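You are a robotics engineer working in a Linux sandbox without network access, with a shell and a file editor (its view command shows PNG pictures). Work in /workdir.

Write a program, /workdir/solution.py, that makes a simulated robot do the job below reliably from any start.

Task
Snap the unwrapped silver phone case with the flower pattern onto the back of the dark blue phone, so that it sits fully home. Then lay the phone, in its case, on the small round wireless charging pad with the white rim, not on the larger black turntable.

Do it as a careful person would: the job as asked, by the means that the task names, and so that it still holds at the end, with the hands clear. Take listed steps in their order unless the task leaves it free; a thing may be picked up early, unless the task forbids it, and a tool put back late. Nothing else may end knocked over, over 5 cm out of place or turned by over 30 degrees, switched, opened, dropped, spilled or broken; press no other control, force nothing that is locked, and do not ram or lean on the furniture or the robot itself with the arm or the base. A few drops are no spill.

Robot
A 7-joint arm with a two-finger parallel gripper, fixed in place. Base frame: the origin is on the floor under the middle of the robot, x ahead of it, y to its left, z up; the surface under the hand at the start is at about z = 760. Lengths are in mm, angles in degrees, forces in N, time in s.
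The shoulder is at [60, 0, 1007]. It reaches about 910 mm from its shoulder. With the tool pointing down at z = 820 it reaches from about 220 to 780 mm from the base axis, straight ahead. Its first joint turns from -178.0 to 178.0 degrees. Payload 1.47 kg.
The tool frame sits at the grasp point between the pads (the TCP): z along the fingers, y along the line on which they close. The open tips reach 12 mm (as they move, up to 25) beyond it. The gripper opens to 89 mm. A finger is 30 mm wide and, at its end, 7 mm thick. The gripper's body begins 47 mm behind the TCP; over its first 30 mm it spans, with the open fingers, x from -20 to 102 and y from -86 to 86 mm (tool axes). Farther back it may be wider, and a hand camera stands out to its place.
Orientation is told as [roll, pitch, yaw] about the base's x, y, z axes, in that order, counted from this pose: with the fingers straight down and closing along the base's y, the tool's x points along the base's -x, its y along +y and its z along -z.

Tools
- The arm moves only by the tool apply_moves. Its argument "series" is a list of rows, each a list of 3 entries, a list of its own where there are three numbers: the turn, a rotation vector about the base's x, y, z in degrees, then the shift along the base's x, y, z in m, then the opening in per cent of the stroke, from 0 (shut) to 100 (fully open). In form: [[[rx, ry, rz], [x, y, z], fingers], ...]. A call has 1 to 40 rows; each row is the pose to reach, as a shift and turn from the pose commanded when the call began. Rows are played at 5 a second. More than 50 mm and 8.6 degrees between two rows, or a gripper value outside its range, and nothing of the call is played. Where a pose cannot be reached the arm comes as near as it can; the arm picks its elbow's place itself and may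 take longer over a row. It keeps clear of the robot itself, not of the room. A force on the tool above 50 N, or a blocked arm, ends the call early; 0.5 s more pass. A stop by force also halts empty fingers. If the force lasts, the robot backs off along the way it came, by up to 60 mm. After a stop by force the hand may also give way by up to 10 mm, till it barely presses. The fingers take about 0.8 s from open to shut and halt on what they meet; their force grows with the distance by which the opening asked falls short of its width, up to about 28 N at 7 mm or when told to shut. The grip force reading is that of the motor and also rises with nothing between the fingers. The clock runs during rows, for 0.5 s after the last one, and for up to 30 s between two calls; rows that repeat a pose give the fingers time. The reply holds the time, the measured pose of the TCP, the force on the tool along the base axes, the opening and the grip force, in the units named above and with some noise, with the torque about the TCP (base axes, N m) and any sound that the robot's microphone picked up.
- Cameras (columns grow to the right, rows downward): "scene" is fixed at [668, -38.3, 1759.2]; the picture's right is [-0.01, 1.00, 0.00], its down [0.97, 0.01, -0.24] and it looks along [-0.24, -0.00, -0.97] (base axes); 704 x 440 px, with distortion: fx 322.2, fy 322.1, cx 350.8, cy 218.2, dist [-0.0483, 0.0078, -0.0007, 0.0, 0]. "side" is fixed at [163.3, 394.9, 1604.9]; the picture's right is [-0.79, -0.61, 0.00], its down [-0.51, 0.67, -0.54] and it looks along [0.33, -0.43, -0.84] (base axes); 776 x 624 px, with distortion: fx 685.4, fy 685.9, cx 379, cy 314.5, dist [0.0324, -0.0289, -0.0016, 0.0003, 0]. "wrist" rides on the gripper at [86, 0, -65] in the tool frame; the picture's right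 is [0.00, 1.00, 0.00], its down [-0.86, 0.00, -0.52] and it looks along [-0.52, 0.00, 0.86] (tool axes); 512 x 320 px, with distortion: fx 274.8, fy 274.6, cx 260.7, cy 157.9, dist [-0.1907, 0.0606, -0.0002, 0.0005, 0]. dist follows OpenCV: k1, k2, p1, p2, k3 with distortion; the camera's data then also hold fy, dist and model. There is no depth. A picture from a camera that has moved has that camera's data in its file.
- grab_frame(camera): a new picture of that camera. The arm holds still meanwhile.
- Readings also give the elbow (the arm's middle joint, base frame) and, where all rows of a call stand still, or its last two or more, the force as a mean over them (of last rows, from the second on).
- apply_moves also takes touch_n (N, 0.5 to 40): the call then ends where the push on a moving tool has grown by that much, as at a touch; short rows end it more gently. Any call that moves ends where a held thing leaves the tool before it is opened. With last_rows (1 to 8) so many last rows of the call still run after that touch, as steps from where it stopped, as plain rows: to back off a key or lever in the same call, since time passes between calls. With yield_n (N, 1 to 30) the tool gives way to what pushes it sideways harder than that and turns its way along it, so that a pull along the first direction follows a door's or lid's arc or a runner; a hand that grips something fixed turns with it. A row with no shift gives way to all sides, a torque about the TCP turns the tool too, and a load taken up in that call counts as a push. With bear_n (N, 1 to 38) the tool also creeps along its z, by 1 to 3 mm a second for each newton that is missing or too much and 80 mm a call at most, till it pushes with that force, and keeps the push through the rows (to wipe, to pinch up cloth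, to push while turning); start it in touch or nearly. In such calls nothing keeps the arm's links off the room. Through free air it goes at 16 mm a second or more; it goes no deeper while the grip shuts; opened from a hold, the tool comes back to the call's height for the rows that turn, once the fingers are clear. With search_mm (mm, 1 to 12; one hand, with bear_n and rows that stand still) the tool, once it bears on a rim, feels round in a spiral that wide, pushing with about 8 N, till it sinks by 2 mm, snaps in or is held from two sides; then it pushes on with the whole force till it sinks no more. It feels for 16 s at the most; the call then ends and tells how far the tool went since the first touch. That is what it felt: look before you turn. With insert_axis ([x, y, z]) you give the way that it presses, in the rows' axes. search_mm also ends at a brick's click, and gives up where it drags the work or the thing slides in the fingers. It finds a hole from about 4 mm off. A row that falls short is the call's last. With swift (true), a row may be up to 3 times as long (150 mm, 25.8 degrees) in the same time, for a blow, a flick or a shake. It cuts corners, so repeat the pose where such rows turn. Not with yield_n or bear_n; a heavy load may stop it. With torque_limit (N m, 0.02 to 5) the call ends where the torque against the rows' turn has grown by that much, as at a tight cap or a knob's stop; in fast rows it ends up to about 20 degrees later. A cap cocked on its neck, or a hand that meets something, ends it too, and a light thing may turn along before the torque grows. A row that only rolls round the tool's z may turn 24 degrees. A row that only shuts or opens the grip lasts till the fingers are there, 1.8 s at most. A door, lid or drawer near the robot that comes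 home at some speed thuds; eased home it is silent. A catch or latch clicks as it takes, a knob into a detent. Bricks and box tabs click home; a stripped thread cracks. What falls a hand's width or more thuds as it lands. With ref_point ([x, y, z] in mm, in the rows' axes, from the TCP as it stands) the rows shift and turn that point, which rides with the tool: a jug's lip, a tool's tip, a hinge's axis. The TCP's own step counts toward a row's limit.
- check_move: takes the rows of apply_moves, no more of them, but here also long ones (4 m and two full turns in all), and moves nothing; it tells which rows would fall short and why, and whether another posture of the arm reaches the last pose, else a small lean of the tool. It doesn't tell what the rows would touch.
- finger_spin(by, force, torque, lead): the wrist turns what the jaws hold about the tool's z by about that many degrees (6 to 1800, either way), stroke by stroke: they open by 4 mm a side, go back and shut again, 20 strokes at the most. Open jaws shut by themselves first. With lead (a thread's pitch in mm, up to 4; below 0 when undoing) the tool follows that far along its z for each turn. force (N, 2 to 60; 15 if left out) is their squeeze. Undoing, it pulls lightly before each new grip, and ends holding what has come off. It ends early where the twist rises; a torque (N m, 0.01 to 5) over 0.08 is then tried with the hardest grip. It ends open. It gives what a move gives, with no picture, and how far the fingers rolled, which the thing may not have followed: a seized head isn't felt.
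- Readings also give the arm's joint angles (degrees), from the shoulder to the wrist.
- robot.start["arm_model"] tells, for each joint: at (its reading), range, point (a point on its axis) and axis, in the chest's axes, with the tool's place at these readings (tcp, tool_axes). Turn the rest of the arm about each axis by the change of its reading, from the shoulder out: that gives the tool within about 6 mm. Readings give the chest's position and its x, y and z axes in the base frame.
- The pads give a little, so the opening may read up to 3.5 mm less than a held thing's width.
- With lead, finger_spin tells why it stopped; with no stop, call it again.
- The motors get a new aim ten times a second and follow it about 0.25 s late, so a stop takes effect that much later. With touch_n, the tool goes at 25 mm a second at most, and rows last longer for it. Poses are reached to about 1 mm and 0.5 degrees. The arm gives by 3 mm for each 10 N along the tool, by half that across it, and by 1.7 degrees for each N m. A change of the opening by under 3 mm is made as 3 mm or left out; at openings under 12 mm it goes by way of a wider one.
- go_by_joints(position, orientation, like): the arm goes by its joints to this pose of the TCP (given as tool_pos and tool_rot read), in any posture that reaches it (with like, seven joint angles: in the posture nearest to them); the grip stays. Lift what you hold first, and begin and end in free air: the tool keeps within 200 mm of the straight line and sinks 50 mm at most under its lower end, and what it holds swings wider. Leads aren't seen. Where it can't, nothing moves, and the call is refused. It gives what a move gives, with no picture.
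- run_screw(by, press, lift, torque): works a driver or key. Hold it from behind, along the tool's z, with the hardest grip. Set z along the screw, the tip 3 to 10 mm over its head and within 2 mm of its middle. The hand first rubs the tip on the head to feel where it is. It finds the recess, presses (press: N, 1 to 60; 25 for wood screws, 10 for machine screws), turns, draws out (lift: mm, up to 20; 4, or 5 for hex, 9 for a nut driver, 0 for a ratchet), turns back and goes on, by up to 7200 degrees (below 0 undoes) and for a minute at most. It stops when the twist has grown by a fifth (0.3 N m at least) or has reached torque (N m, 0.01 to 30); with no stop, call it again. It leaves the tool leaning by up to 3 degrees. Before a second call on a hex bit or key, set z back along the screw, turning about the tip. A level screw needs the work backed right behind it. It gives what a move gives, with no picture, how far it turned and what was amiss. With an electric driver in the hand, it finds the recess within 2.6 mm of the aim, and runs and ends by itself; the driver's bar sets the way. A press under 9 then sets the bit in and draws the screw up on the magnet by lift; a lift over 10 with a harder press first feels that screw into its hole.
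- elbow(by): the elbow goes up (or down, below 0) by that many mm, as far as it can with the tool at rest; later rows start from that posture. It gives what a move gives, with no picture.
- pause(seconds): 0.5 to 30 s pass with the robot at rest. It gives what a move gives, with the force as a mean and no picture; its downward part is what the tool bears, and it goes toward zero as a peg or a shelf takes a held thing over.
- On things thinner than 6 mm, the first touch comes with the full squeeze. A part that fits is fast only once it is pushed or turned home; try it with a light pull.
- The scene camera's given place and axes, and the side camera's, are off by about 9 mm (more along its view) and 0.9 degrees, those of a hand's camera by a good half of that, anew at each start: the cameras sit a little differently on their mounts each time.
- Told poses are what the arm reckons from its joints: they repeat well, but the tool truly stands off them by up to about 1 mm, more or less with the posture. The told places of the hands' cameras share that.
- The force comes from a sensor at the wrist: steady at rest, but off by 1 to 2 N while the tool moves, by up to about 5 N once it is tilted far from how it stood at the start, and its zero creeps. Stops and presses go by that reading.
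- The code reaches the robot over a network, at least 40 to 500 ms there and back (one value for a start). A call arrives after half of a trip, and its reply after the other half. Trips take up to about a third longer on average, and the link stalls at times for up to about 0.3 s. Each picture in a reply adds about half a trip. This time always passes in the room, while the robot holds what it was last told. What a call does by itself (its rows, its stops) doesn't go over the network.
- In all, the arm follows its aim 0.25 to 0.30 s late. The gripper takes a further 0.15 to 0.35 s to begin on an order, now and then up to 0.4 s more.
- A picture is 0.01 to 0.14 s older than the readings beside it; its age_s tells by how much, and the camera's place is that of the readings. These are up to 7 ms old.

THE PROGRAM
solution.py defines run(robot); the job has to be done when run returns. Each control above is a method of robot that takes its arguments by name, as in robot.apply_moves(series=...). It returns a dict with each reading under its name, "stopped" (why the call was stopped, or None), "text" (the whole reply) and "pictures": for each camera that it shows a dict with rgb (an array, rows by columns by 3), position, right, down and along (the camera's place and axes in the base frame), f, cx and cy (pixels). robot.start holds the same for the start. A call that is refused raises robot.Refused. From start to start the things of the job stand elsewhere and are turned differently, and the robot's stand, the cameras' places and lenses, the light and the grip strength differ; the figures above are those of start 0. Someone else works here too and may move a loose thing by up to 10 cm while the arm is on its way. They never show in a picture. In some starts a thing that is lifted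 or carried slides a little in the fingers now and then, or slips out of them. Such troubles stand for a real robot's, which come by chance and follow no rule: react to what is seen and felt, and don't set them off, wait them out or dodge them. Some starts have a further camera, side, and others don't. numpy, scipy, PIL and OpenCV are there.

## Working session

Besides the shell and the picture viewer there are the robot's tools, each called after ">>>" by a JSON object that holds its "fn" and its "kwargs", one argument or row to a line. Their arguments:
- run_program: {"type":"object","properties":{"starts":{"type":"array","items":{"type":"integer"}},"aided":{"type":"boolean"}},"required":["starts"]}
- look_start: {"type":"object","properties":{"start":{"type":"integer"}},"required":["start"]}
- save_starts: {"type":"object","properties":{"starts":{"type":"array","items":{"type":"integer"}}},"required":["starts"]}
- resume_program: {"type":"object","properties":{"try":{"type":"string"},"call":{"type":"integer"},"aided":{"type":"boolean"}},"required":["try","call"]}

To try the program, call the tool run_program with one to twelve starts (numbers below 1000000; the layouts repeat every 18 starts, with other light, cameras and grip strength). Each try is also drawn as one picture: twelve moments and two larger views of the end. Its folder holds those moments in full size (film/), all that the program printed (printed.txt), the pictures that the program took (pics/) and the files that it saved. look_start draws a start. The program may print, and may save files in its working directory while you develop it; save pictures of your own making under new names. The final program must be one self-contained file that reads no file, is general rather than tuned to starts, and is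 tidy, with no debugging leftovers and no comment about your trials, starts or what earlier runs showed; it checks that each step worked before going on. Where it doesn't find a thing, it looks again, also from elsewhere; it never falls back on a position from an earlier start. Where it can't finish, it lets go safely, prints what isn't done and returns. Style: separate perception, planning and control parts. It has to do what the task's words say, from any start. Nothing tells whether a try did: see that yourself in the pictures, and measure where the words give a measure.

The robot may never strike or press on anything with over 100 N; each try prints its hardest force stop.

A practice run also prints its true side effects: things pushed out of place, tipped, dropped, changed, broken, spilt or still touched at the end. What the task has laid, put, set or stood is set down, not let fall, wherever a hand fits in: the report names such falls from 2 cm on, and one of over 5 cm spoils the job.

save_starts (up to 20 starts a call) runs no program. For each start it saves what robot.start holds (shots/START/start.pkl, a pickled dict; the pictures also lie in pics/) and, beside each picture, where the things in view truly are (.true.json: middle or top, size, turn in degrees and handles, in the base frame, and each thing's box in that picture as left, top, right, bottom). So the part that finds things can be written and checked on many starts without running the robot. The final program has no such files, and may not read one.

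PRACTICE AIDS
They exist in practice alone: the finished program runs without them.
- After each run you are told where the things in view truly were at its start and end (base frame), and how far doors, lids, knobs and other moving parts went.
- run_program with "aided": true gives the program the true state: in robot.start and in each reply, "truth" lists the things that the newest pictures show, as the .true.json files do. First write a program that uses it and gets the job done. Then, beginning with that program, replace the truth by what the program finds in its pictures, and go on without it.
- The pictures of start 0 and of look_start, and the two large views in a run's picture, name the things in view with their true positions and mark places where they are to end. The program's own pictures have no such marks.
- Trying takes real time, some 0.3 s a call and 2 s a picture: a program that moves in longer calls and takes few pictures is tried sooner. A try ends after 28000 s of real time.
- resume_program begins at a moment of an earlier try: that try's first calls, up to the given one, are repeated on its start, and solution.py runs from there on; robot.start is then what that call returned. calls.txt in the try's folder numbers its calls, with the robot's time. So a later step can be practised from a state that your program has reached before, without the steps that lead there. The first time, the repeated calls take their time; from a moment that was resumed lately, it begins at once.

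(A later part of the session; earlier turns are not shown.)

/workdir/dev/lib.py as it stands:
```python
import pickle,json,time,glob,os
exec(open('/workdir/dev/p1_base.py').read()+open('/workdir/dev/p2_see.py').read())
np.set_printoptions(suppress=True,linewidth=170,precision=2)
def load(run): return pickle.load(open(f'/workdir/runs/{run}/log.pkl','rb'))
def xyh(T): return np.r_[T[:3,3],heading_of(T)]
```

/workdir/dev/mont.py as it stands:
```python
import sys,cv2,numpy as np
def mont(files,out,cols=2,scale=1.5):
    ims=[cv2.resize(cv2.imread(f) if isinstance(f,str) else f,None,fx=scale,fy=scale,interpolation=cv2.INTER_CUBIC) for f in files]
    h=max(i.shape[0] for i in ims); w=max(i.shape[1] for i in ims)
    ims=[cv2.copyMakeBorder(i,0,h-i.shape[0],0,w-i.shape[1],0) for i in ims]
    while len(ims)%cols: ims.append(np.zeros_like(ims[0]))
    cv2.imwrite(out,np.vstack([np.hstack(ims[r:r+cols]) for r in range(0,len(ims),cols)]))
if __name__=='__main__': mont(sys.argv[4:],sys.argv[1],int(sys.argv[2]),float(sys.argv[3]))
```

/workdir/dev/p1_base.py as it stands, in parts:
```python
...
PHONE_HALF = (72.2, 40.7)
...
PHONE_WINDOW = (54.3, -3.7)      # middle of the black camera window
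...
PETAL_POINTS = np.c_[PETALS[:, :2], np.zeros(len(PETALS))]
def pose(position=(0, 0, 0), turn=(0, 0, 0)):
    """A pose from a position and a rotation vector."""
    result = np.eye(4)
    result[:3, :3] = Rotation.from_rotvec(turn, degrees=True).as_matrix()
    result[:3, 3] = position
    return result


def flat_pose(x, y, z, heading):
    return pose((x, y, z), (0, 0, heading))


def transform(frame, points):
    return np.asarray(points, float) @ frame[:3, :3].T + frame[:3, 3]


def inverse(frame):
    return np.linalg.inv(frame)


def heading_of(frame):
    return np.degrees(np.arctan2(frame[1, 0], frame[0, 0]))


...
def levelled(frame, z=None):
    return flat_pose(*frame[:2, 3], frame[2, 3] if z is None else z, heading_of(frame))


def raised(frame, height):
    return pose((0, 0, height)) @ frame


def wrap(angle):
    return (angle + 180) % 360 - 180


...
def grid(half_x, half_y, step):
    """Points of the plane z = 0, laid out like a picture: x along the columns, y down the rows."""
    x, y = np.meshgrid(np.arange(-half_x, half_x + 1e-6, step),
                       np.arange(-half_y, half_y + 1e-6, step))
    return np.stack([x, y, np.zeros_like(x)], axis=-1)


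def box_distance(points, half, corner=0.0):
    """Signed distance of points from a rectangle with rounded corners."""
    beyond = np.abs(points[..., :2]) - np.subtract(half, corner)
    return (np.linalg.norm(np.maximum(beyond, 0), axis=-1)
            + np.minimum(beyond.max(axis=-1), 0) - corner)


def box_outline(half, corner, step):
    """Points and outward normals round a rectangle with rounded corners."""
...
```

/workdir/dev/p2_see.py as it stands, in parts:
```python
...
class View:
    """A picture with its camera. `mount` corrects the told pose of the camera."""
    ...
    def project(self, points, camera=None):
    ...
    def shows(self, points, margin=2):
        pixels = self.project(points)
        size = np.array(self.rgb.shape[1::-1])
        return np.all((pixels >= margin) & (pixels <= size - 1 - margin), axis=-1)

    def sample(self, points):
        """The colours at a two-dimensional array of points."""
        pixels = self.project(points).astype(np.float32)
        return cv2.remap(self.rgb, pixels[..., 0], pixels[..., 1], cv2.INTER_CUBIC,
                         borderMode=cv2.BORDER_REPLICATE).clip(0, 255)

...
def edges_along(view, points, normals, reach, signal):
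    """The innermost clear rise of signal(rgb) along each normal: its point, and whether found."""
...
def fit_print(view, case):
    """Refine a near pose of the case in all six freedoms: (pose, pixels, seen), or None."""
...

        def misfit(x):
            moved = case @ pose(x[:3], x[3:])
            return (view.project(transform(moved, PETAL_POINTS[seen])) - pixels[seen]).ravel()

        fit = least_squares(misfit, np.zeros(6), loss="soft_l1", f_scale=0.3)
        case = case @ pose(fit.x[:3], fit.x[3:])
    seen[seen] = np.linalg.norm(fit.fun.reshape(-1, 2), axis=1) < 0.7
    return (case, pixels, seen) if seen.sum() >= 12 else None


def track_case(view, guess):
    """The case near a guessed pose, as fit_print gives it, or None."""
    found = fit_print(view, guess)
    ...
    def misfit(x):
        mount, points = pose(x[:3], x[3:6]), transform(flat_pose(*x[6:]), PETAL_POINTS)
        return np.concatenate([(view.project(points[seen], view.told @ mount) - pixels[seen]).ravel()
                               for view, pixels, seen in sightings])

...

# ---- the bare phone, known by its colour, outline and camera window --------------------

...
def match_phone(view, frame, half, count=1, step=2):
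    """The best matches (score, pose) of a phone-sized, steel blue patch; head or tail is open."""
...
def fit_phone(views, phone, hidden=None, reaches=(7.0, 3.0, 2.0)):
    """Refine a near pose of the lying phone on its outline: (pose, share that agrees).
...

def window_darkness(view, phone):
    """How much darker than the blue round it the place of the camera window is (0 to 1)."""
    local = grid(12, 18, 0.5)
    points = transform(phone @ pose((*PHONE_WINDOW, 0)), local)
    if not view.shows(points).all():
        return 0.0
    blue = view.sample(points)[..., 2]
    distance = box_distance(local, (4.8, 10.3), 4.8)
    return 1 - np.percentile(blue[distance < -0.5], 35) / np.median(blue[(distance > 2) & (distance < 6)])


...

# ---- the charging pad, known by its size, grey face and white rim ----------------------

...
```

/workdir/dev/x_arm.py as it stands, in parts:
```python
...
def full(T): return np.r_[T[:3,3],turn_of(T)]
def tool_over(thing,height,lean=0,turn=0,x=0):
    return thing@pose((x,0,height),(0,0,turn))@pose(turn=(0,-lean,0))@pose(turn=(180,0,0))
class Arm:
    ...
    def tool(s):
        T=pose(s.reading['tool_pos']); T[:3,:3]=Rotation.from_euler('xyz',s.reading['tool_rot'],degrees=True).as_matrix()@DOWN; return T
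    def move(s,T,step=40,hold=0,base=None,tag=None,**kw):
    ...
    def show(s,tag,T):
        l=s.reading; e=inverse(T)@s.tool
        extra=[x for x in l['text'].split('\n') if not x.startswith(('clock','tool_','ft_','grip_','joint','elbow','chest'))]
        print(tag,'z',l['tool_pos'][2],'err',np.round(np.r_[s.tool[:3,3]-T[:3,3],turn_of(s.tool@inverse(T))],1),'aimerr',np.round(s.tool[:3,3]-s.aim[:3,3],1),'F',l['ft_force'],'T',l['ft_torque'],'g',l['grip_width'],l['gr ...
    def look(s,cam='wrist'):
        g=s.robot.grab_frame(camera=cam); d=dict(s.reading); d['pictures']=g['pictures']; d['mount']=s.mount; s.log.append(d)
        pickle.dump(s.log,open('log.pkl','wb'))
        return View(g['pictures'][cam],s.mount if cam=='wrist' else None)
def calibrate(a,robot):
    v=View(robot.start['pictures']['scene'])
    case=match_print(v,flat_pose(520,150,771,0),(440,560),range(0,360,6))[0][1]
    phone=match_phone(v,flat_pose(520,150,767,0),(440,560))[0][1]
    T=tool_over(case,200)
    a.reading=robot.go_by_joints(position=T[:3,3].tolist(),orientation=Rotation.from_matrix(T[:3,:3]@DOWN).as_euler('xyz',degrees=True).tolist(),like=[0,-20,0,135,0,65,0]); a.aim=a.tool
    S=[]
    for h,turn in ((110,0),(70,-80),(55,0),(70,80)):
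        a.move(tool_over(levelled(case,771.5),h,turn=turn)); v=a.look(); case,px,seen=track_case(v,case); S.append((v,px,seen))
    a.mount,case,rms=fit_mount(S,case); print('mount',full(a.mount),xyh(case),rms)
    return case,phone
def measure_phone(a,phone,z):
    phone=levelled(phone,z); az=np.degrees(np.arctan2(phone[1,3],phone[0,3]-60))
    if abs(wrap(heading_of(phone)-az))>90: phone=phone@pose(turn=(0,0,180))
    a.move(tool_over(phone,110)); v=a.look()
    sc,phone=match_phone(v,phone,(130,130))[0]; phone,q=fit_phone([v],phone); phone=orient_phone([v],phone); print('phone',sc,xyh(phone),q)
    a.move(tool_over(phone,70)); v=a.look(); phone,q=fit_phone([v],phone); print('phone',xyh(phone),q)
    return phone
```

>>> {"fn": "run_program", "kwargs": {
  "starts": [2]
}}

```text
start 2: the program ran to its end; ended at 78 s after 52 calls; force stops 1, the hardest at 62 N; side effects: none; picture: runs/005_start2/film.png
truly, at the start (base frame, mm): phone middle [620.0, 64.0, 765.0], turned 29.0 degrees; charging pad top [850.0, 80.0, 769.0], turned -90.0 degrees; spray pump middle [575.0, -335.0, 891.0], slid to -0.0 (shut 0.0, open 6.0); screen cleaner spray middle [575.0, -335.0, 819.0], turned -90.0 degrees; microfibre cloth middle [594.0, -152.0, 761.0], its own corners [[518.0, -86.0, 761.0], [529.0, -223.0, 761.0], [666.0, -217.0, 761.0], [655.0, -80.0, 761.0]], 100% lying open; silver flower phone case middle [420.0, 50.0, 766.0], turned -90.0 degrees; printer 7 key middle [716.0, -258.0, 813.0], slid to -0.0 (shut 0.0, open 2.0); printer 8 key middle [716.0, -286.0, 813.0], slid to -0.0 (shut 0.0, open 2.0); printer 9 key middle [716.0, -314.0, 813.0], slid to -0.0 (shut 0.0, open 2.0); printer print key middle [716.0, -342.0, 813.0],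 slid to -0.0 (shut 0.0, open 2.0); printer 4 key middle [741.0, -258.0, 813.0], slid to -0.0 (shut 0.0, open 2.0); printer 5 key middle [741.0, -286.0, 813.0], slid to -0.0 (shut 0.0, open 2.0); printer 6 key middle [741.0, -314.0, 813.0], slid to -0.0 (shut 0.0, open 2.0); printer 0 key middle [741.0, -342.0, 813.0], slid to -0.0 (shut 0.0, open 2.0); printer 1 key middle [766.0, -258.0, 813.0], slid to -0.0 (shut 0.0, open 2.0); printer 2 key middle [766.0, -286.0, 813.0], slid to -0.0 (shut 0.0, open 2.0)
truly, at the end (base frame, mm): phone middle [623.0, 62.0, 765.0], turned 29.0 degrees; charging pad top [850.0, 80.0, 769.0], turned -90.0 degrees; silver flower phone case middle [623.0, 62.0, 767.0], turned 29.0 degrees; microfibre cloth middle [594.0, -152.0, 761.0], its own corners [[518.0, -86.0, 761.0], [529.0, -223.0, 761.0], [666.0, -217.0, 761.0], [655.0, -80.0, 761.0]], 100% lying open; wireless charging pad middle [850.0, 80.0, 764.0], turned -90.0 degrees; turntable platter middle [810.0, -95.0, 796.0], turned to -0.0 degrees (shut 0.0, open 360.0); display turntable middle [810.0, -95.0, 775.0], turned -90.0 degrees; printer 7 key middle [716.0, -258.0, 813.0], slid to -0.0 (shut 0.0, open 2.0); printer 4 key middle [741.0, -258.0, 813.0], slid to -0.0 (shut 0.0, open 2.0); wireless charging pad cord middle [965.0, 82.0, 786.0]; printer 1 key middle [766.0, -258.0, 813.0], slid to -0.0 (shut 0.0, open 2.0); printer 8 key middle [716.0, -286.0, 813.0], slid to -0.0 (shut 0.0, open 2.0); printer 5 key middle [741.0, -286.0, 813.0], slid to -0.0 (shut 0.0, open 2.0); red flower phone case middle [765.0, 408.0, 767.0], turned -84.0 degrees; red flower case bag middle [763.0, 408.0, 767.0]; display turntable cord middle [961.0, -92.0, 785.0]
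truly, parts that move: spray pump slides from 0 (shut) to 6 (open) mm: -0 at the start, -0 to -0 on the way, -0 at the end; printer 7 key slides from 0 (shut) to 2 (open) mm: -0 at the start, -0 to -0 on the way, -0 at the end; printer 8 key slides from 0 (shut) to 2 (open) mm: -0 at the start, -0 to -0 on the way, -0 at the end; printer 9 key slides from 0 (shut) to 2 (open) mm: -0 at the start, -0 to -0 on the way, -0 at the end; printer print key slides from 0 (shut) to 2 (open) mm: -0 at the start, -0 to -0 on the way, -0 at the end; printer 4 key slides from 0 (shut) to 2 (open) mm: -0 at the start, -0 to -0 on the way, -0 at the end; printer 5 key slides from 0 (shut) to 2 (open) mm: -0 at the start, -0 to -0 on the way, -0 at the end; printer 6 key slides from 0 (shut) to 2 (open) mm: -0 at the start, -0 to -0 on the way, -0 at the end
0.2, 0.0] T [-0.03, -0.01, 0.0] g 85.6 25.4 ['mean force: [-0.02, 0.19, 0.02]', 'stops so far: 1, the hardest at 62 N']
step z 779.3 err [  0.6  -0.1 -12.2  -0.2  -0.1   0. ] aimerr [ 0.1 -0.1 -0.6] F [0.3, 0.2, 1.9] T [-0.08, -0.06, 0.01] g 85.6 26.3 ['mean force: [-0.03, 0.16, 1.44]', 'stops so far: 1, the hardest at 62 N']
step z 779.2 err [  0.7  -0.1 -12.3  -0.3  -0.1   0. ] aimerr [ 0.2 -0.1  0.8] F [-0.5, 0.1, 4.1] T [-0.14, -0.05, -0.01] g 85.6 25.8 ['mean force: [-0.67, 0.15, 4.2]', 'stops so far: 1, the hardest at 62 N']
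step z 779.1 err [  0.9  -0.1 -12.4  -0.3  -0.1   0. ] aimerr [ 0.4 -0.1  2.2] F [-2.0, 0.1, 6.3] T [-0.16, -0.06, -0.02] g 85.6 25.6 ['mean force: [-1.97, 0.0, 6.31]', 'stops so far: 1, the hardest at 62 N']
step z 779.0 err [  1.   -0.1 -12.5  -0.3  -0.3   0. ] aimerr [ 0.5 -0.1  3.6] F [-2.1, 0.1, 9.0] T [-0.2, -0.02, -0.03] g 85.6 25.9 ['mean force: [-1.9, 0.08, 8.7]', 'stops so far: 1, the hardest at 62 N']
step z 779.0 err [  1.   -0.1 -12.5  -0.3  -0.3   0. ] aimerr [ 0.5 -0.1  5.1] F [-3.0, 0.0, 10.9] T [-0.2, 0.01, -0.02] g 85.6 25.6 ['mean force: [-3.15, -0.08, 10.97]', 'stops so far: 1, the hardest at 62 N']
step z 778.8 err [  1.1   0.1 -12.7  -0.3  -0.3   0. ] aimerr [0.6 0.1 6.4] F [-3.9, -0.3, 12.7] T [-0.19, 0.04, -0.01] g 85.6 26.1 ['mean force: [-4.05, -0.24, 12.79]', 'stops so far: 1, the hardest at 62 N']
step z 778.7 err [  1.6   0.1 -12.8  -0.4  -0.3  -0.1] aimerr [1.1 0.1 7.8] F [-5.0, -0.4, 16.0] T [-0.19, 0.1, -0.05] g 85.6 25.8 ['mean force: [-5.14, -0.41, 16.02]', 'stops so far: 1, the hardest at 62 N']
step z 779.0 err [  2.6   0.1 -12.5  -0.4  -0.3  -0.1] aimerr [2.1 0.1 9.6] F [-5.5, -0.4, 17.5] T [-0.21, 0.11, -0.03] g 85.6 26.0 ['mean force: [-5.5, -0.41, 17.5]', 'stops so far: 1, the hardest at 62 N']
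step z 778.9 err [  2.9   0.1 -12.6  -0.3  -0.4  -0.1] aimerr [ 2.4  0.1 11. ] F [-6.4, -0.6, 20.6] T [-0.2, 0.15, -0.04] g 85.6 26.1 ['mean force: [-6.57, -0.63, 20.6]', 'stops so far: 1, the hardest at 62 N']
rel [-2.26 -2.45  3.48 -0.04  0.28  0.06] in hand [-2.23  0.32 31.19  0.17  0.92  1.31]
open z 778.0 err [ 0.5  0.  -0.9  0.   0.1 -0. ] aimerr [ 2.9  0.1 10.1] F [0.0, 0.0, 0.1] T [0.0, -0.01, 0.01] g 88.8 0.0 ['mean force: [-0.21, 0.11, 0.76]', 'stops so far: 1, the hardest at 62 N']
up z 816.7 err [ -3.5  -0.5 -11.3  -0.1  -0.    0. ] aimerr [-0.6 -0.4 -1.2] F [0.1, 0.2, -0.1] T [-0.03, 0.02, 0.0] g 88.8 0.1 ['stops so far: 1, the hardest at 62 N']
rel [-2.59 -2.27  3.62  0.26  0.46  0.28]
```

```bash
cd /workdir; head -26 runs/005_start2/printed.txt | cut -c1-330; python3 dev/mont.py /tmp/m.png 3 1 $(ls runs/005_start2/pics/*wrist.png | tail -9)
```

```text
mount [  0.17 -13.4   14.72  -0.71  -1.63   0.87] [420.64  49.95 746.78  -1.24] 0.1496233082178413
phone 0.7725227475166321 [620.62  64.37 744.28 117.41] 0.903448275862069
phone [620.74  62.86 744.28 117.33] 0.8172413793103448
over z 806.2 err [ 0.4 -0.8 -0.6  0.1 -0.2 -0.1] aimerr [ 0.5 -0.6 -0.4] F [-0.1, 0.3, -0.1] T [-0.05, -0.01, 0.0] g 88.8 0.0 []
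hover z 772.2 err [-0.   0.6  3.4  0.   0.2  0.1] aimerr [ 0.5 -0.   3.1] F [-2.6, -0.1, 8.5] T [-0.09, -0.13, 0.02] g 89.2 0.2 []
hover z 772.0 err [-0.   0.5  3.2  0.  -0.   0.1] aimerr [0.4 0.4 6.3] F [-8.6, 0.8, 19.0] T [0.0, -0.05, -0.08] g 89.2 0.4 []
hover z 772.0 err [ 0.2  0.5  3.2  0.  -0.  -0.1] aimerr [0.6 0.9 9.5] F [-11.5, 0.4, 26.8] T [-0.03, 0.18, 0.1] g 89.2 1.2 []
case [420.98  49.62 746.63   0.3    0.19  -1.3 ]
down z 772.3 err [ 0.2  0.6 22.   0.   0.1 -0.4] aimerr [0. 0. 0.] F [-0.1, 0.4, 1.1] T [-0.09, 0.04, -0.03] g 88.8 0.0 ["stopped in row 2: the force on the tool changed by as much as was asked; the commanded pose now lies on the row's line, as far along as the tool got"]
down2 z 772.6 err [ 1.2  0.5 22.3 -0.  -0.1 -0.5] aimerr [0. 0. 0.] F [0.5, 0.3, 0.6] T [-0.02, 0.03, 0.0] g 88.8 0.0 ['stops so far: 1, the hardest at 62 N', 'stopped in row 1: the force on the tool passed its limit at 62 N (the readings are from after the stop); the commanded pose is now the measured one']
in hand [-0.9   0.95 25.96  0.34 -0.33 -0.37]
shut z 773.8 err [1.2 0.3 1.2 0.  0.  0. ] aimerr [1.2 0.3 1.2] F [-0.7, 0.3, 6.8] T [-0.02, 0.11, -0.02] g 86.4 27.4 ['mean force: [-1.02, 0.23, 6.46]', 'stops so far: 1, the hardest at 62 N']
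in hand [-1.6   0.61 27.14  0.33 -0.36 -0.15]
lift z 801.8 err [-1.1 -0.6 -2.   0.   0.   0. ] aimerr [ 0.1 -0.3 -0.8] F [0.0, 0.1, -0.3] T [-0.02, 0.0, 0.0] g 86.4 26.8 ['mean force: [-0.25, 0.16, -0.13]', 'stops so far: 1, the hardest at 62 N']
in hand [-1.61  0.44 27.53  0.29 -0.37 -0.14]
carry z 816.5 err [-0.3  0.3 -0.3  0.1 -0.2  0.1] aimerr [-0.2 -0.  -1.1] F [0.0, 0.2, -0.3] T [-0.03, 0.0, 0.0] g 85.6 26.0 ['stops so far: 1, the hardest at 62 N']
in hand [-1.98  0.47 31.04  0.1   0.81  1.44]
above z 792.2 err [ 0.9 -0.4  0.9 -0.   0.1 -0.1] aimerr [ 0.7 -0.5 -0.2] F [0.0, 0.1, -0.1] T [-0.03, 0.0, 0.0] g 85.6 26.0 ['stops so far: 1, the hardest at 62 N']
above z 789.9 err [-1.3  1.  -1.4 -0.   0.1  0. ] aimerr [-0.6  0.5 -1.6] F [-0.1, 0.0, -0.1] T [-0.01, 0.0, 0.0] g 85.6 25.9 ['stops so far: 1, the hardest at 62 N']
above z 791.5 err [ 0.2 -0.5  0.2  0.1  0.1  0. ] aimerr [-0.5 -0.  -1.4] F [0.0, 0.0, 0.0] T [0.0, 0.01, 0.0] g 85.6 25.9 ['stops so far: 1, the hardest at 62 N']
step z 790.6 err [ 0.1  0.  -0.9 -0.   0.   0. ] aimerr [-0.4 -0.  -0.3] F [0.1, 0.1, 0.0] T [-0.02, 0.01, 0.0] g 85.6 25.5 ['mean force: [0.02, 0.09, -0.01]', 'stops so far: 1, the hardest at 62 N']
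step z 788.5 err [ 0.   0.2 -3.  -0.   0.   0. ] aimerr [-0.5  0.2 -0.4] F [0.0, 0.2, 0.0] T [-0.04, 0.01, 0.0] g 85.6 25.9 ['mean force: [0.02, 0.18, -0.1]', 'stops so far: 1, the hardest at 62 N']
step z 786.0 err [ 0.2  0.4 -5.5 -0.   0.   0. ] aimerr [-0.3  0.4 -1.4] F [0.1, 0.2, -0.1] T [-0.03, 0.01, 0.0] g 85.6 25.2 ['mean force: [0.07, 0.22, -0.02]', 'stops so far: 1, the hardest at 62 N']
step z 785.1 err [ 0.   0.5 -6.4 -0.   0.   0. ] aimerr [-0.5  0.5 -0.8] F [-0.4, 0.7, 0.3] T [-0.01, 0.01, 0.0] g 85.6 25.9 ['mean force: [-0.27, 0.58, 0.29]', 'stops so far: 1, the hardest at 62 N']
step z 782.9 err [ 0.2 -0.3 -8.6 -0.1 -0.   0. ] aimerr [-0.3 -0.3 -1.5] F [-0.1, 0.3, 0.0] T [-0.05, 0.0, 0.01] g 85.6 25.6 ['mean force: [0.04, 0.49, 0.44]', 'stops so far: 1, the hardest at 62 N']
step z 781.8 err [ 0.2 -0.1 -9.7 -0.   0.   0. ] aimerr [-0.3 -0.1 -1.1] F [0.0, 0.2, 0.0] T [-0.03, 0.0, 0.0] g 85.6 25.8 ['mean force: [0.08, 0.18, -0.02]', 'stops so far: 1, the hardest at 62 N']
```

View /tmp/m.png

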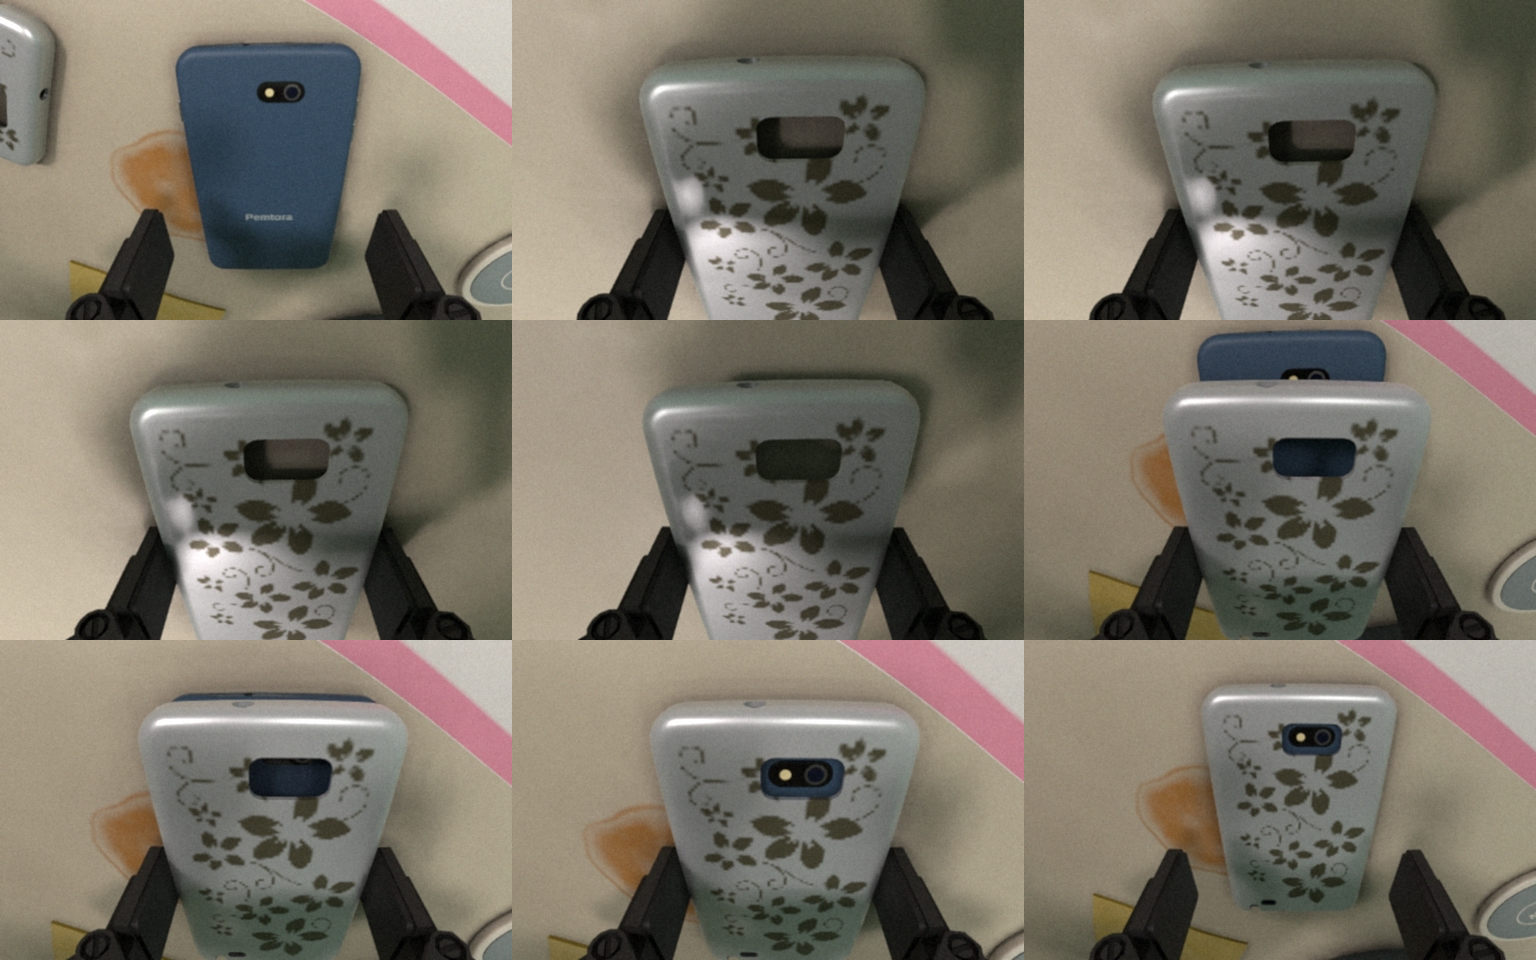

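```bash
cd /workdir; python3 - <<'E'
s=open('dev/p2_see.py').read()
old=s[s.index("    def misfit(x):\n        mount, points"):s.index("# ---- the bare phone")]
new='''    def misfit(x):
        mount, points = pose(x[:3], x[3:6]), transform(flat_pose(*x[6:]), PETAL_POINTS)
        errors = [(view.project(points[seen], view.told @ mount) - pixels[seen]).ravel()
                  for view, pixels, seen in sightings]
        return np.concatenate(errors + [x[:3] / 50, x[3:6] / 5])

    start = np.r_[np.zeros(6), case[:3, 3], heading_of(case)]
    fit = least_squares(misfit, start, loss="soft_l1", f_scale=0.3)
    return pose(fit.x[:3], fit.x[3:6]), flat_pose(*fit.x[6:]), np.sqrt(np.mean(fit.fun ** 2))


'''
s=s.replace(old,new); open('dev/p2_see.py','w').write(s)
s=open('dev/x_arm.py').read()
s=s.replace("""    for h,turn in ((110,0),(70,-80),(55,0),(70,80)):
        a.move(tool_over(levelled(case,771.5),h,turn=turn));""","""    for h,turn,lean,x in ((120,0,0,20),(70,-80,0,0),(60,0,30,-10),(55,0,0,0),(70,80,0,0)):
        a.move(tool_over(levelled(case,771.5),h,turn=turn,lean=lean,x=x));""")
s=s.replace("'elbow','chest'))]","'elbow','chest','stops so','mean f'))]")
open('dev/x_arm.py','w').write(s)
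E
cat > dev/e3.py <<'E'
def run(robot):
    a=Arm(robot)
    case,phone=calibrate(a,robot)
    assert abs(case[2,3]-771.5)<3
    phone=measure_phone(a,phone,case[2,3]-2.5)
    F=pose(turn=(180,0,0))
    a.move(tool_over(case,60),tag='over')
    a.move(tool_over(case,22),tag='hover')
    c=fit_print(a.look(),case)[0]; print('case',full(c)); 
    g=tool_over(case,3.5); a.move(g,step=5,touch_n=4,tag='down')
    a.grip=0; a.move(a.tool,hold=2,tag='shut')
    c=fit_print(a.look(),case)[0]; H=inverse(a.tool)@c; print('in hand',full(H@F))
    a.move(raised(a.tool,30),step=15,hold=2,tag='lift')
    a.move(phone@pose((-14,0,45))@inverse(H),step=25,tag='carry')
    c=fit_print(a.look(),a.tool@H)[0]; H=inverse(a.tool)@c; print('in hand',full(H@F))
    a.move(raised(phone,16)@inverse(H),tag='above')
    a.move(raised(phone,-3)@inverse(H),step=3,touch_n=4,tag='lower')
    c=fit_print(a.look(),a.tool@H)[0]; print('rel',full(inverse(phone)@c),'in hand',full(inverse(a.tool)@c@F))
    a.grip=100; a.move(a.tool,hold=2,tag='open'); a.move(raised(a.tool,50),step=15,tag='up')
    c=fit_print(a.look(),c)[0]; print('rel',full(inverse(phone)@c))
    c=levelled(c)
    a.grip=0; a.move(tool_over(c,35),hold=4,tag='closed')
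    for f in (10,20,28,36):
        a.move(raised(a.tool,-15),step=3,touch_n=3,tag='touch') if f==10 else None
        a.move(a.tool,hold=10,bear_n=f,tag='bear')
    a.move(a.tool,hold=10,bear_n=3,tag='bear')
    a.grip=0; a.move(raised(a.tool,20),tag='up'); a.grip=100; a.move(tool_over(c,50),hold=4)
    c=fit_print(a.look(),c)[0]; print('rel',full(inverse(phone)@c))
E
cat dev/p1_base.py dev/p2_see.py dev/x_arm.py dev/e3.py > solution.py
```

```text
(no output)
```

>>> {"fn": "run_program", "kwargs": {
  "starts": [0]
}}

```text
start 0: the program crashed; ended at 33 s after 13 calls; force stops 0; side effects: none; picture: runs/006_start0/film.png
truly, at the start (base frame, mm): phone middle [374.0, 202.0, 765.0], turned 78.0 degrees; charging pad top [850.0, 30.0, 769.0], turned -90.0 degrees; spray pump middle [575.0, -385.0, 891.0], slid to -0.0 (shut 0.0, open 6.0); silver flower phone case middle [420.0, 0.0, 766.0], turned -90.0 degrees; screen cleaner spray middle [575.0, -385.0, 819.0], turned -90.0 degrees; microfibre cloth middle [594.0, -202.0, 761.0], its own corners [[518.0, -136.0, 761.0], [529.0, -274.0, 761.0], [666.0, -267.0, 761.0], [655.0, -130.0, 761.0]], 100% lying open; printer 7 key middle [716.0, -308.0, 813.0], slid to -0.0 (shut 0.0, open 2.0); printer 8 key middle [716.0, -336.0, 813.0], slid to -0.0 (shut 0.0, open 2.0); printer 9 key middle [716.0, -364.0, 813.0], slid to -0.0 (shut 0.0, open 2.0); printer 4 key middle [741.0, -308.0, 813.0], slid to -0.0 (shut 0.0, open 2.0); printer print key middle [716.0, -392.0, 813.0], slid to -0.0 (shut 0.0, open 2.0); printer 5 key middle [741.0, -336.0, 813.0], slid to -0.0 (shut 0.0, open 2.0); turntable power key middle [732.0, -145.0, 776.0], slid to -0.0 (shut 0.0, open 2.0)
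truly, at the end (base frame, mm): phone middle [374.0, 202.0, 765.0], turned 78.0 degrees; charging pad top [850.0, 30.0, 769.0], turned -90.0 degrees; silver flower phone case middle [420.0, 0.0, 766.0], turned -90.0 degrees; red flower case bag middle [763.0, 357.0, 767.0]; red flower phone case middle [766.0, 358.0, 767.0], turned -84.0 degrees
truly, parts that move: spray pump slides from 0 (shut) to 6 (open) mm: -0 at the start, -0 to -0 on the way, -0 at the end; printer 7 key slides from 0 (shut) to 2 (open) mm: -0 at the start, -0 to -0 on the way, -0 at the end; printer 8 key slides from 0 (shut) to 2 (open) mm: -0 at the start, -0 to -0 on the way, -0 at the end; printer 9 key slides from 0 (shut) to 2 (open) mm: -0 at the start, -0 to -0 on the way, -0 at the end; printer 4 key slides from 0 (shut) to 2 (open) mm: -0 at the start, -0 to -0 on the way, -0 at the end; printer print key slides from 0 (shut) to 2 (open) mm: -0 at the start, -0 to -0 on the way, -0 at the end; printer 5 key slides from 0 (shut) to 2 (open) mm: -0 at the start, -0 to -0 on the way, -0 at the end; turntable power key slides from 0 (shut) to 2 (open) mm: -0 at the start, -0 to -0 on the way, -0 at the end
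mount [ 5.97 -3.04  9.51  0.16  0.26 -0.18] [420.36  -0.05 771.86  -0.02] 0.13854011955784648
Traceback (most recent call last):
  File "solution.py", line 528, in run
    phone=measure_phone(a,phone,case[2,3]-2.5)
  File "solution.py", line 521, in measure_phone
    sc,phone=match_phone(v,phone,(130,130))[0]; phone,q=fit_phone([v],phone); phone=orient_phone([v],phone); print('phone',sc,xyh(phone),q)
                                                                                                                              ~~~^^^^^^^
  File "solution.py", line 474, in xyh
    def xyh(T): return np.r_[T[:3,3],heading_of(T)]
                             ~^^^^^^
TypeError: 'NoneType' object is not subscriptable
```

```bash
cd /workdir; head -14 runs/006_start0/printed.txt | cut -c1-300
```

```text
mount [ 5.97 -3.04  9.51  0.16  0.26 -0.18] [420.36  -0.05 771.86  -0.02] 0.13854011955784648
Traceback (most recent call last):
  File "solution.py", line 528, in run
    phone=measure_phone(a,phone,case[2,3]-2.5)
  File "solution.py", line 521, in measure_phone
    sc,phone=match_phone(v,phone,(130,130))[0]; phone,q=fit_phone([v],phone); phone=orient_phone([v],phone); print('phone',sc,xyh(phone),q)
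                                                                                                                              ~~~^^^^^^^
  File "solution.py", line 474, in xyh
    def xyh(T): return np.r_[T[:3,3],heading_of(T)]
                             ~^^^^^^
```

```bash
cd /workdir; cat > /tmp/a.py <<'E'
import sys; exec(open('/workdir/dev/lib.py').read()); sys.path.insert(0,'dev'); from mont import mont
d=load('006_start0')[-1]; v=View(d['pictures']['wrist'],d['mount'])
ph=flat_pose(380,215,769.3,-12)
m=match_phone(v,ph,(130,130),2); print([(s,xyh(p)) for s,p in m]); p,q=fit_phone([v],m[0][1]); print(xyh(p),q,[window_darkness(v,e) for e in (p,p@pose(turn=(0,0,180)))])
cv2.imwrite('/tmp/m.png',v.rgb[...,::-1])
E
python3 /tmp/a.py
```

```text
[(0.6021567583084106, array([377.09, 201.31, 769.3 , -12.  ])), (0.11155175417661667, array([416.22, 192.99, 769.3 , -12.  ]))]
[373.99 202.29 769.3  -11.97] 1.0 [np.float32(0.004509449), np.float32(0.23546445)][ WARN:0@0.692] global loadsave.cpp:1063 imwrite_ Unsupported depth image for selected encoder is fallbacked to CV_8U.
```

View /tmp/m.png

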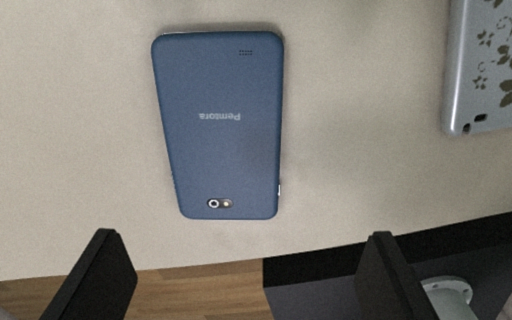

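```bash
cd /workdir; python3 - <<'E'
s=open('dev/p2_see.py').read()
old=s[s.index("def window_darkness"):s.index("# ---- the charging pad")]
new='''def window_contrast(view, phone):
    """How much the place of the camera window differs in colour from the blue round it."""
    local = grid(10, 15, 0.5)
    points = transform(phone @ pose((*PHONE_WINDOW, 0)), local)
    if not view.shows(points).all():
        return 0.0
    colour = np.log(view.sample(points) + 8)
    distance = box_distance(local, (4.8, 10.3), 4.8)
    change = np.linalg.norm(colour - np.median(colour[distance > 2], axis=0), axis=-1)
    return np.mean(change[distance < -0.5]) - np.mean(change[distance > 2])


def orient_phone(view, phone):
    """The pose with x towards the camera window, or None if neither end shows one."""
    ends = [phone, phone @ pose(turn=(0, 0, 180))]
    contrast = [window_contrast(view, end) for end in ends]
    head = int(np.argmax(contrast))
    return ends[head] if contrast[head] > max(contrast[1 - head], 0) + 0.15 else None


'''
s=s.replace(old,new); open('dev/p2_see.py','w').write(s)
E
sed -i 's/orient_phone(\[v\],phone)/orient_phone(v,phone)/' dev/x_arm.py
cat > /tmp/a.py <<'E'
import sys; exec(open('/workdir/dev/lib.py').read())
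d=load('006_start0')[-1]; v=View(d['pictures']['wrist'],d['mount']); p=flat_pose(374,202.3,769.3,168); print([window_contrast(v,e) for e in (p,p@pose(turn=(0,0,180)))])
D={'004_start0':([5.41,-2.56,10.25,0.45,0.45,-0.17],(374,202),78),'004_start4':([0.35,-1.06,9.15,-0.04,0.53,-0.16],(617,224),-120),'004_start8':([-4.22,-1.6,0.18,-0.36,0.24,-0.33],(536,96),81),'004_start13':([-0.32,3.75,-5.24,0.19,-0.24,0.06],(311,400),-164),'004_start17':([1.54,-7.3,-3.96,-0.29,0.1,0.2],(578,234),179)}
for run,(d,c,y) in D.items():
    L=load(run)
    for k in (7,8,9,10):
        v=View(L[k]['pictures']['wrist'],pose(d[:3],d[3:])); p,q=fit_phone([v],flat_pose(c[0]+2,c[1]-2,769,y+92))
        print(run,xyh(p)-[*c,769,wrap(y+90)],round(q,2),np.array([window_contrast(v,e) for e in (p,p@pose(turn=(0,0,180)))]))
E
python3 /tmp/a.py; cat dev/p1_base.py dev/p2_see.py dev/x_arm.py dev/e3.py > solution.py
```

```text
[np.float32(0.5306032), np.float32(-0.019451123)]
004_start0 [0.4  0.21 0.   0.2 ] 0.94 [ 0.91 -0.09]
004_start0 [0.24 0.11 0.   0.3 ] 1.0 [ 0.91 -0.03]
004_start0 [0.01 0.24 0.   0.24] 0.97 [ 0.9  -0.08]
004_start0 [0.88 0.54 0.   0.38] 0.99 [ 1.12 -0.12]
004_start4 [ 0.47 -0.31  0.   -0.03] 0.97 [ 0.83 -0.08]
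004_start4 [ 0.67 -0.17  0.   -0.05] 0.51 [ 0.57 -0.03]
004_start4 [ 0.7  -0.71  0.   -0.03] 0.82 [ 0.8  -0.08]
004_start4 [ 0.6  -0.2   0.    0.17] 0.92 [ 0.25 -0.02]
004_start8 [-0.25 -0.02  0.   -0.34] 0.99 [ 0.97 -0.02]
004_start8 [-0.76 -0.34  0.   -0.25] 1.0 [ 1.02 -0.08]
004_start8 [-0.44  0.32  0.   -0.26] 1.0 [ 0.97 -0.02]
004_start8 [-0.39  0.51  0.   -0.11] 1.0 [ 1.07 -0.04]
004_start13 [-0.06 -0.11  0.   -0.52] 1.0 [ 0.74 -0.03]
004_start13 [-0.71  0.17  0.   -0.56] 1.0 [ 0.96 -0.03]
004_start13 [-0.02 -0.04  0.   -0.46] 1.0 [ 0.74 -0.04]
004_start13 [-0.64 -0.03  0.   -0.69] 0.97 [ 0.61 -0.03]
004_start17 [-0.61 -0.04  0.    0.53] 0.98 [ 0.87 -0.04]
004_start17 [-0.57  0.36  0.    0.48] 1.0 [ 1.4  -0.02]
004_start17 [-0.87 -0.05  0.    0.58] 1.0 [ 0.84 -0.04]
004_start17 [-0.56 -0.1   0.    0.28] 0.97 [ 0.86 -0.02]
```

>>> {"fn": "run_program", "kwargs": {
  "starts": [0]
}}

```text
start 0: the program ran to its end; ended at 85 s after 40 calls; force stops 0; side effects: none; picture: runs/007_start0/film.png
truly, at the start (base frame, mm): phone middle [374.0, 202.0, 765.0], turned 78.0 degrees; charging pad top [850.0, 30.0, 769.0], turned -90.0 degrees; spray pump middle [575.0, -385.0, 891.0], slid to -0.0 (shut 0.0, open 6.0); silver flower phone case middle [420.0, 0.0, 766.0], turned -90.0 degrees; screen cleaner spray middle [575.0, -385.0, 819.0], turned -90.0 degrees; microfibre cloth middle [594.0, -202.0, 761.0], its own corners [[518.0, -136.0, 761.0], [529.0, -274.0, 761.0], [666.0, -267.0, 761.0], [655.0, -130.0, 761.0]], 100% lying open; printer 7 key middle [716.0, -308.0, 813.0], slid to -0.0 (shut 0.0, open 2.0); printer 8 key middle [716.0, -336.0, 813.0], slid to -0.0 (shut 0.0, open 2.0); printer 9 key middle [716.0, -364.0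, 813.0], slid to -0.0 (shut 0.0, open 2.0); printer 4 key middle [741.0, -308.0, 813.0], slid to -0.0 (shut 0.0, open 2.0); printer print key middle [716.0, -392.0, 813.0], slid to -0.0 (shut 0.0, open 2.0); printer 5 key middle [741.0, -336.0, 813.0], slid to -0.0 (shut 0.0, open 2.0); turntable power key middle [732.0, -145.0, 776.0], slid to -0.0 (shut 0.0, open 2.0)
truly, at the end (base frame, mm): phone middle [377.0, 203.0, 765.0], turned 78.0 degrees; charging pad top [850.0, 30.0, 769.0], turned -90.0 degrees; silver flower phone case middle [377.0, 203.0, 766.0], turned 78.0 degrees; red flower case bag middle [763.0, 357.0, 767.0]; red flower phone case middle [766.0, 358.0, 767.0], turned -84.0 degrees
truly, parts that move: spray pump slides from 0 (shut) to 6 (open) mm: -0 at the start, -0 to -0 on the way, -0 at the end; printer 7 key slides from 0 (shut) to 2 (open) mm: -0 at the start, -0 to -0 on the way, -0 at the end; printer 8 key slides from 0 (shut) to 2 (open) mm: -0 at the start, -0 to -0 on the way, -0 at the end; printer 9 key slides from 0 (shut) to 2 (open) mm: -0 at the start, -0 to -0 on the way, -0 at the end; printer 4 key slides from 0 (shut) to 2 (open) mm: -0 at the start, -0 to -0 on the way, -0 at the end; printer print key slides from 0 (shut) to 2 (open) mm: -0 at the start, -0 to -0 on the way, -0 at the end; printer 5 key slides from 0 (shut) to 2 (open) mm: -0 at the start, -0 to -0 on the way, -0 at the end; turntable power key slides from 0 (shut) to 2 (open) mm: -0 at the start, -0 to -0 on the way, -0 at the end
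 g 88.7 0.0 []
shut z 775.2 err [ 0.  -0.1  0.3 -0.   0.   0. ] aimerr [-0.8 -0.5  0.1] F [-0.2, -0.5, 0.9] T [0.1, -0.08, -0.01] g 85.7 27.5 []
in hand [ 0.99  0.34  3.39  0.46 -0.64 -0.02]
lift z 805.3 err [ 0.3 -0.3  0.1 -0.   0.2 -0.1] aimerr [-0.5 -0.8  0.2] F [-0.1, -0.3, -0.3] T [0.04, -0.01, 0.0] g 85.7 27.6 []
carry z 817.4 err [ 0.   0.7 -0.3 -0.1 -0.1 -0. ] aimerr [-0.4 -0.1 -0. ] F [-0.1, -0.4, 0.0] T [0.07, -0.02, 0.0] g 85.7 27.6 []
in hand [ 0.46  0.03  3.64  0.12 -0.82 -0.06]
above z 788.9 err [ 0.6 -0.3 -0.   0.2  0.  -0.1] aimerr [ 0.1 -0.4 -0. ] F [0.1, -0.5, -0.1] T [0.07, 0.01, 0.0] g 85.7 27.6 []
lower z 782.0 err [ 0.4  0.2 12.1  0.2  0.1 -0.2] aimerr [0. 0. 0.] F [0.2, -0.3, 0.1] T [0.05, 0.02, 0.0] g 85.7 27.1 ["stopped in row 5: the force on the tool changed by as much as was asked; the commanded pose now lies on the row's line, as far along as the tool got"]
rel [-0.18 -0.41  9.43 -0.29 -0.43 -0.09] in hand [ 0.62  0.15  3.31  0.01 -0.57 -0.13]
open z 782.1 err [ 0.1  0.2  0.1 -0.5  0.   0. ] aimerr [0.1 0.2 0.1] F [-0.2, -0.3, 0.2] T [0.04, -0.03, 0.0] g 88.7 0.0 []
up z 832.4 err [-0.5 -0.6  0.3  0.1 -0.  -0. ] aimerr [-0.4 -0.4  0.4] F [-0.2, -0.4, 0.1] T [0.05, -0.03, 0.0] g 88.7 0.0 []
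rel [ 0.16 -0.42  3.42 -0.1   0.31 -0.12]
closed z 807.1 err [-0.3 -0.2 -0.6 -0.1  0.1  0. ] aimerr [-0.7 -0.6 -0.2] F [-0.1, -0.4, 0.2] T [0.05, -0.01, 0.0] g 0.0 22.9 []
touch z 797.2 err [0.6 0.8 5.1 0.  0.  0. ] aimerr [0. 0. 0.] F [-0.4, -0.2, 1.6] T [0.02, -0.03, 0.0] g 0.0 22.2 ["stopped in row 5: the force on the tool changed by as much as was asked; the commanded pose now lies on the row's line, as far along as the tool got"]
bear z 796.8 err [ 0.5  0.3 -0.4  0.2 -0.1 -0. ] aimerr [ 0.5  0.3 -0.4] F [-1.8, -1.0, 9.5] T [0.03, 0.04, 0.0] g 0.0 22.2 []
bear z 796.3 err [ 0.7  0.5 -0.5 -0.  -0.1 -0. ] aimerr [ 1.2  0.8 -0.9] F [-4.2, -4.1, 20.7] T [-0.05, 0.12, 0.04] g 0.0 21.6 []
bear z 795.6 err [ 0.2 -0.1 -0.7 -0.  -0.   0. ] aimerr [ 1.4  0.7 -1.6] F [-7.2, -6.1, 28.4] T [-0.07, 0.22, 0.01] g 0.0 22.1 ['heard: snap']
bear z 795.5 err [ 0.2  0.1 -0.1  0.1 -0.   0. ] aimerr [ 1.6  0.8 -1.7] F [-9.8, -7.7, 35.9] T [-0.14, 0.29, 0.02] g 0.0 22.2 []
bear z 796.0 err [-1.9 -0.7  0.5 -0.3  0.2 -0. ] aimerr [-0.3  0.1 -1.2] F [-0.1, -1.0, 3.7] T [0.1, 0.05, 0.0] g 0.0 21.6 []
up z 814.7 err [-0.1 -1.  -1.3 -0.  -0.   0. ] aimerr [-0.4 -0.9 -2.5] F [-0.2, -0.3, 0.1] T [0.05, -0.03, 0.0] g 0.0 22.1 []
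rel [-0.77 -1.84  2.3  -0.07  0.34 -0.16]
```

```bash
cd /workdir; head -14 runs/007_start0/printed.txt | cut -c1-300
```

```text
mount [ 5.92 -2.95  9.54  0.21  0.29 -0.3 ] [420.37  -0.02 771.78   0.12] 0.1606025229246968
phone 0.5879018306732178 [374.04 202.39 769.28 168.17] 1.0
phone [375.72 201.74 769.28 168.52] 0.8275862068965517
over z 831.4 err [ 0.1 -0.1 -0.4  0.1  0.2 -0. ] aimerr [-0.3 -0.2 -0.1] F [-0.3, -0.1, 0.0] T [0.01, -0.04, 0.0] g 88.7 0.2 []
hover z 794.1 err [0.3 0.  0.3 0.1 0.1 0.1] aimerr [-0.  -0.2  0.2] F [-0.5, -0.3, 0.2] T [0.06, -0.08, 0.01] g 88.7 0.2 []
case [420.5   -0.19 771.78   0.2    0.16   0.06]
down z 774.9 err [-0.8 -0.3 -0.4 -0.4 -0.5  0.1] aimerr [-0.8 -0.4 -0.2] F [0.0, -0.2, 0.5] T [0.03, 0.0, 0.0] g 88.7 0.0 []
shut z 775.2 err [ 0.  -0.1  0.3 -0.   0.   0. ] aimerr [-0.8 -0.5  0.1] F [-0.2, -0.5, 0.9] T [0.1, -0.08, -0.01] g 85.7 27.5 []
in hand [ 0.99  0.34  3.39  0.46 -0.64 -0.02]
lift z 805.3 err [ 0.3 -0.3  0.1 -0.   0.2 -0.1] aimerr [-0.5 -0.8  0.2] F [-0.1, -0.3, -0.3] T [0.04, -0.01, 0.0] g 85.7 27.6 []
carry z 817.4 err [ 0.   0.7 -0.3 -0.1 -0.1 -0. ] aimerr [-0.4 -0.1 -0. ] F [-0.1, -0.4, 0.0] T [0.07, -0.02, 0.0] g 85.7 27.6 []
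in hand [ 0.46  0.03  3.64  0.12 -0.82 -0.06]
above z 788.9 err [ 0.6 -0.3 -0.   0.2  0.  -0.1] aimerr [ 0.1 -0.4 -0. ] F [0.1, -0.5, -0.1] T [0.07, 0.01, 0.0] g 85.7 27.6 []
lower z 782.0 err [ 0.4  0.2 12.1  0.2  0.1 -0.2] aimerr [0. 0. 0.] F [0.2, -0.3, 0.1] T [0.05, 0.02, 0.0] g 85.7 27.1 ["stopped in row 5: the force on the tool changed by as much as was asked; the commanded pose now lies on the row's line, as far along as the tool got"]
```

```bash
cd /workdir; cat > /tmp/a.py <<'E'
import sys; exec(open('/workdir/dev/lib.py').read()); sys.path.insert(0,'dev'); from mont import mont
L=load('007_start0'); ims=[]
for d in (L[6],L[9]):
    v=View(d['pictures']['wrist'],d['mount']); F=flat_pose(374.04,202.39,769.28-2.8,168.17)
    im=cv2.resize(v.sample(transform(F,grid(85,50,0.25)))[...,::-1].astype(np.uint8),None,fx=1,fy=1)
    P,N=box_outline(PHONE_HALF,11,1.5)
    for reach,col in ((7,(0,0,255)),(2,(0,255,0))):
        e,f=edges_along(v,transform(F,P),N@F[:3,:3].T,reach,log_red)
        for q in transform(inverse(F),e[f]): cv2.circle(im,(int((q[0]+85)*4),int((q[1]+50)*4)),1,col,-1)
    ims.append(im)
mont(ims,'/tmp/m.png',2,1)
E
python3 /tmp/a.py
```

```text
(no output)
```

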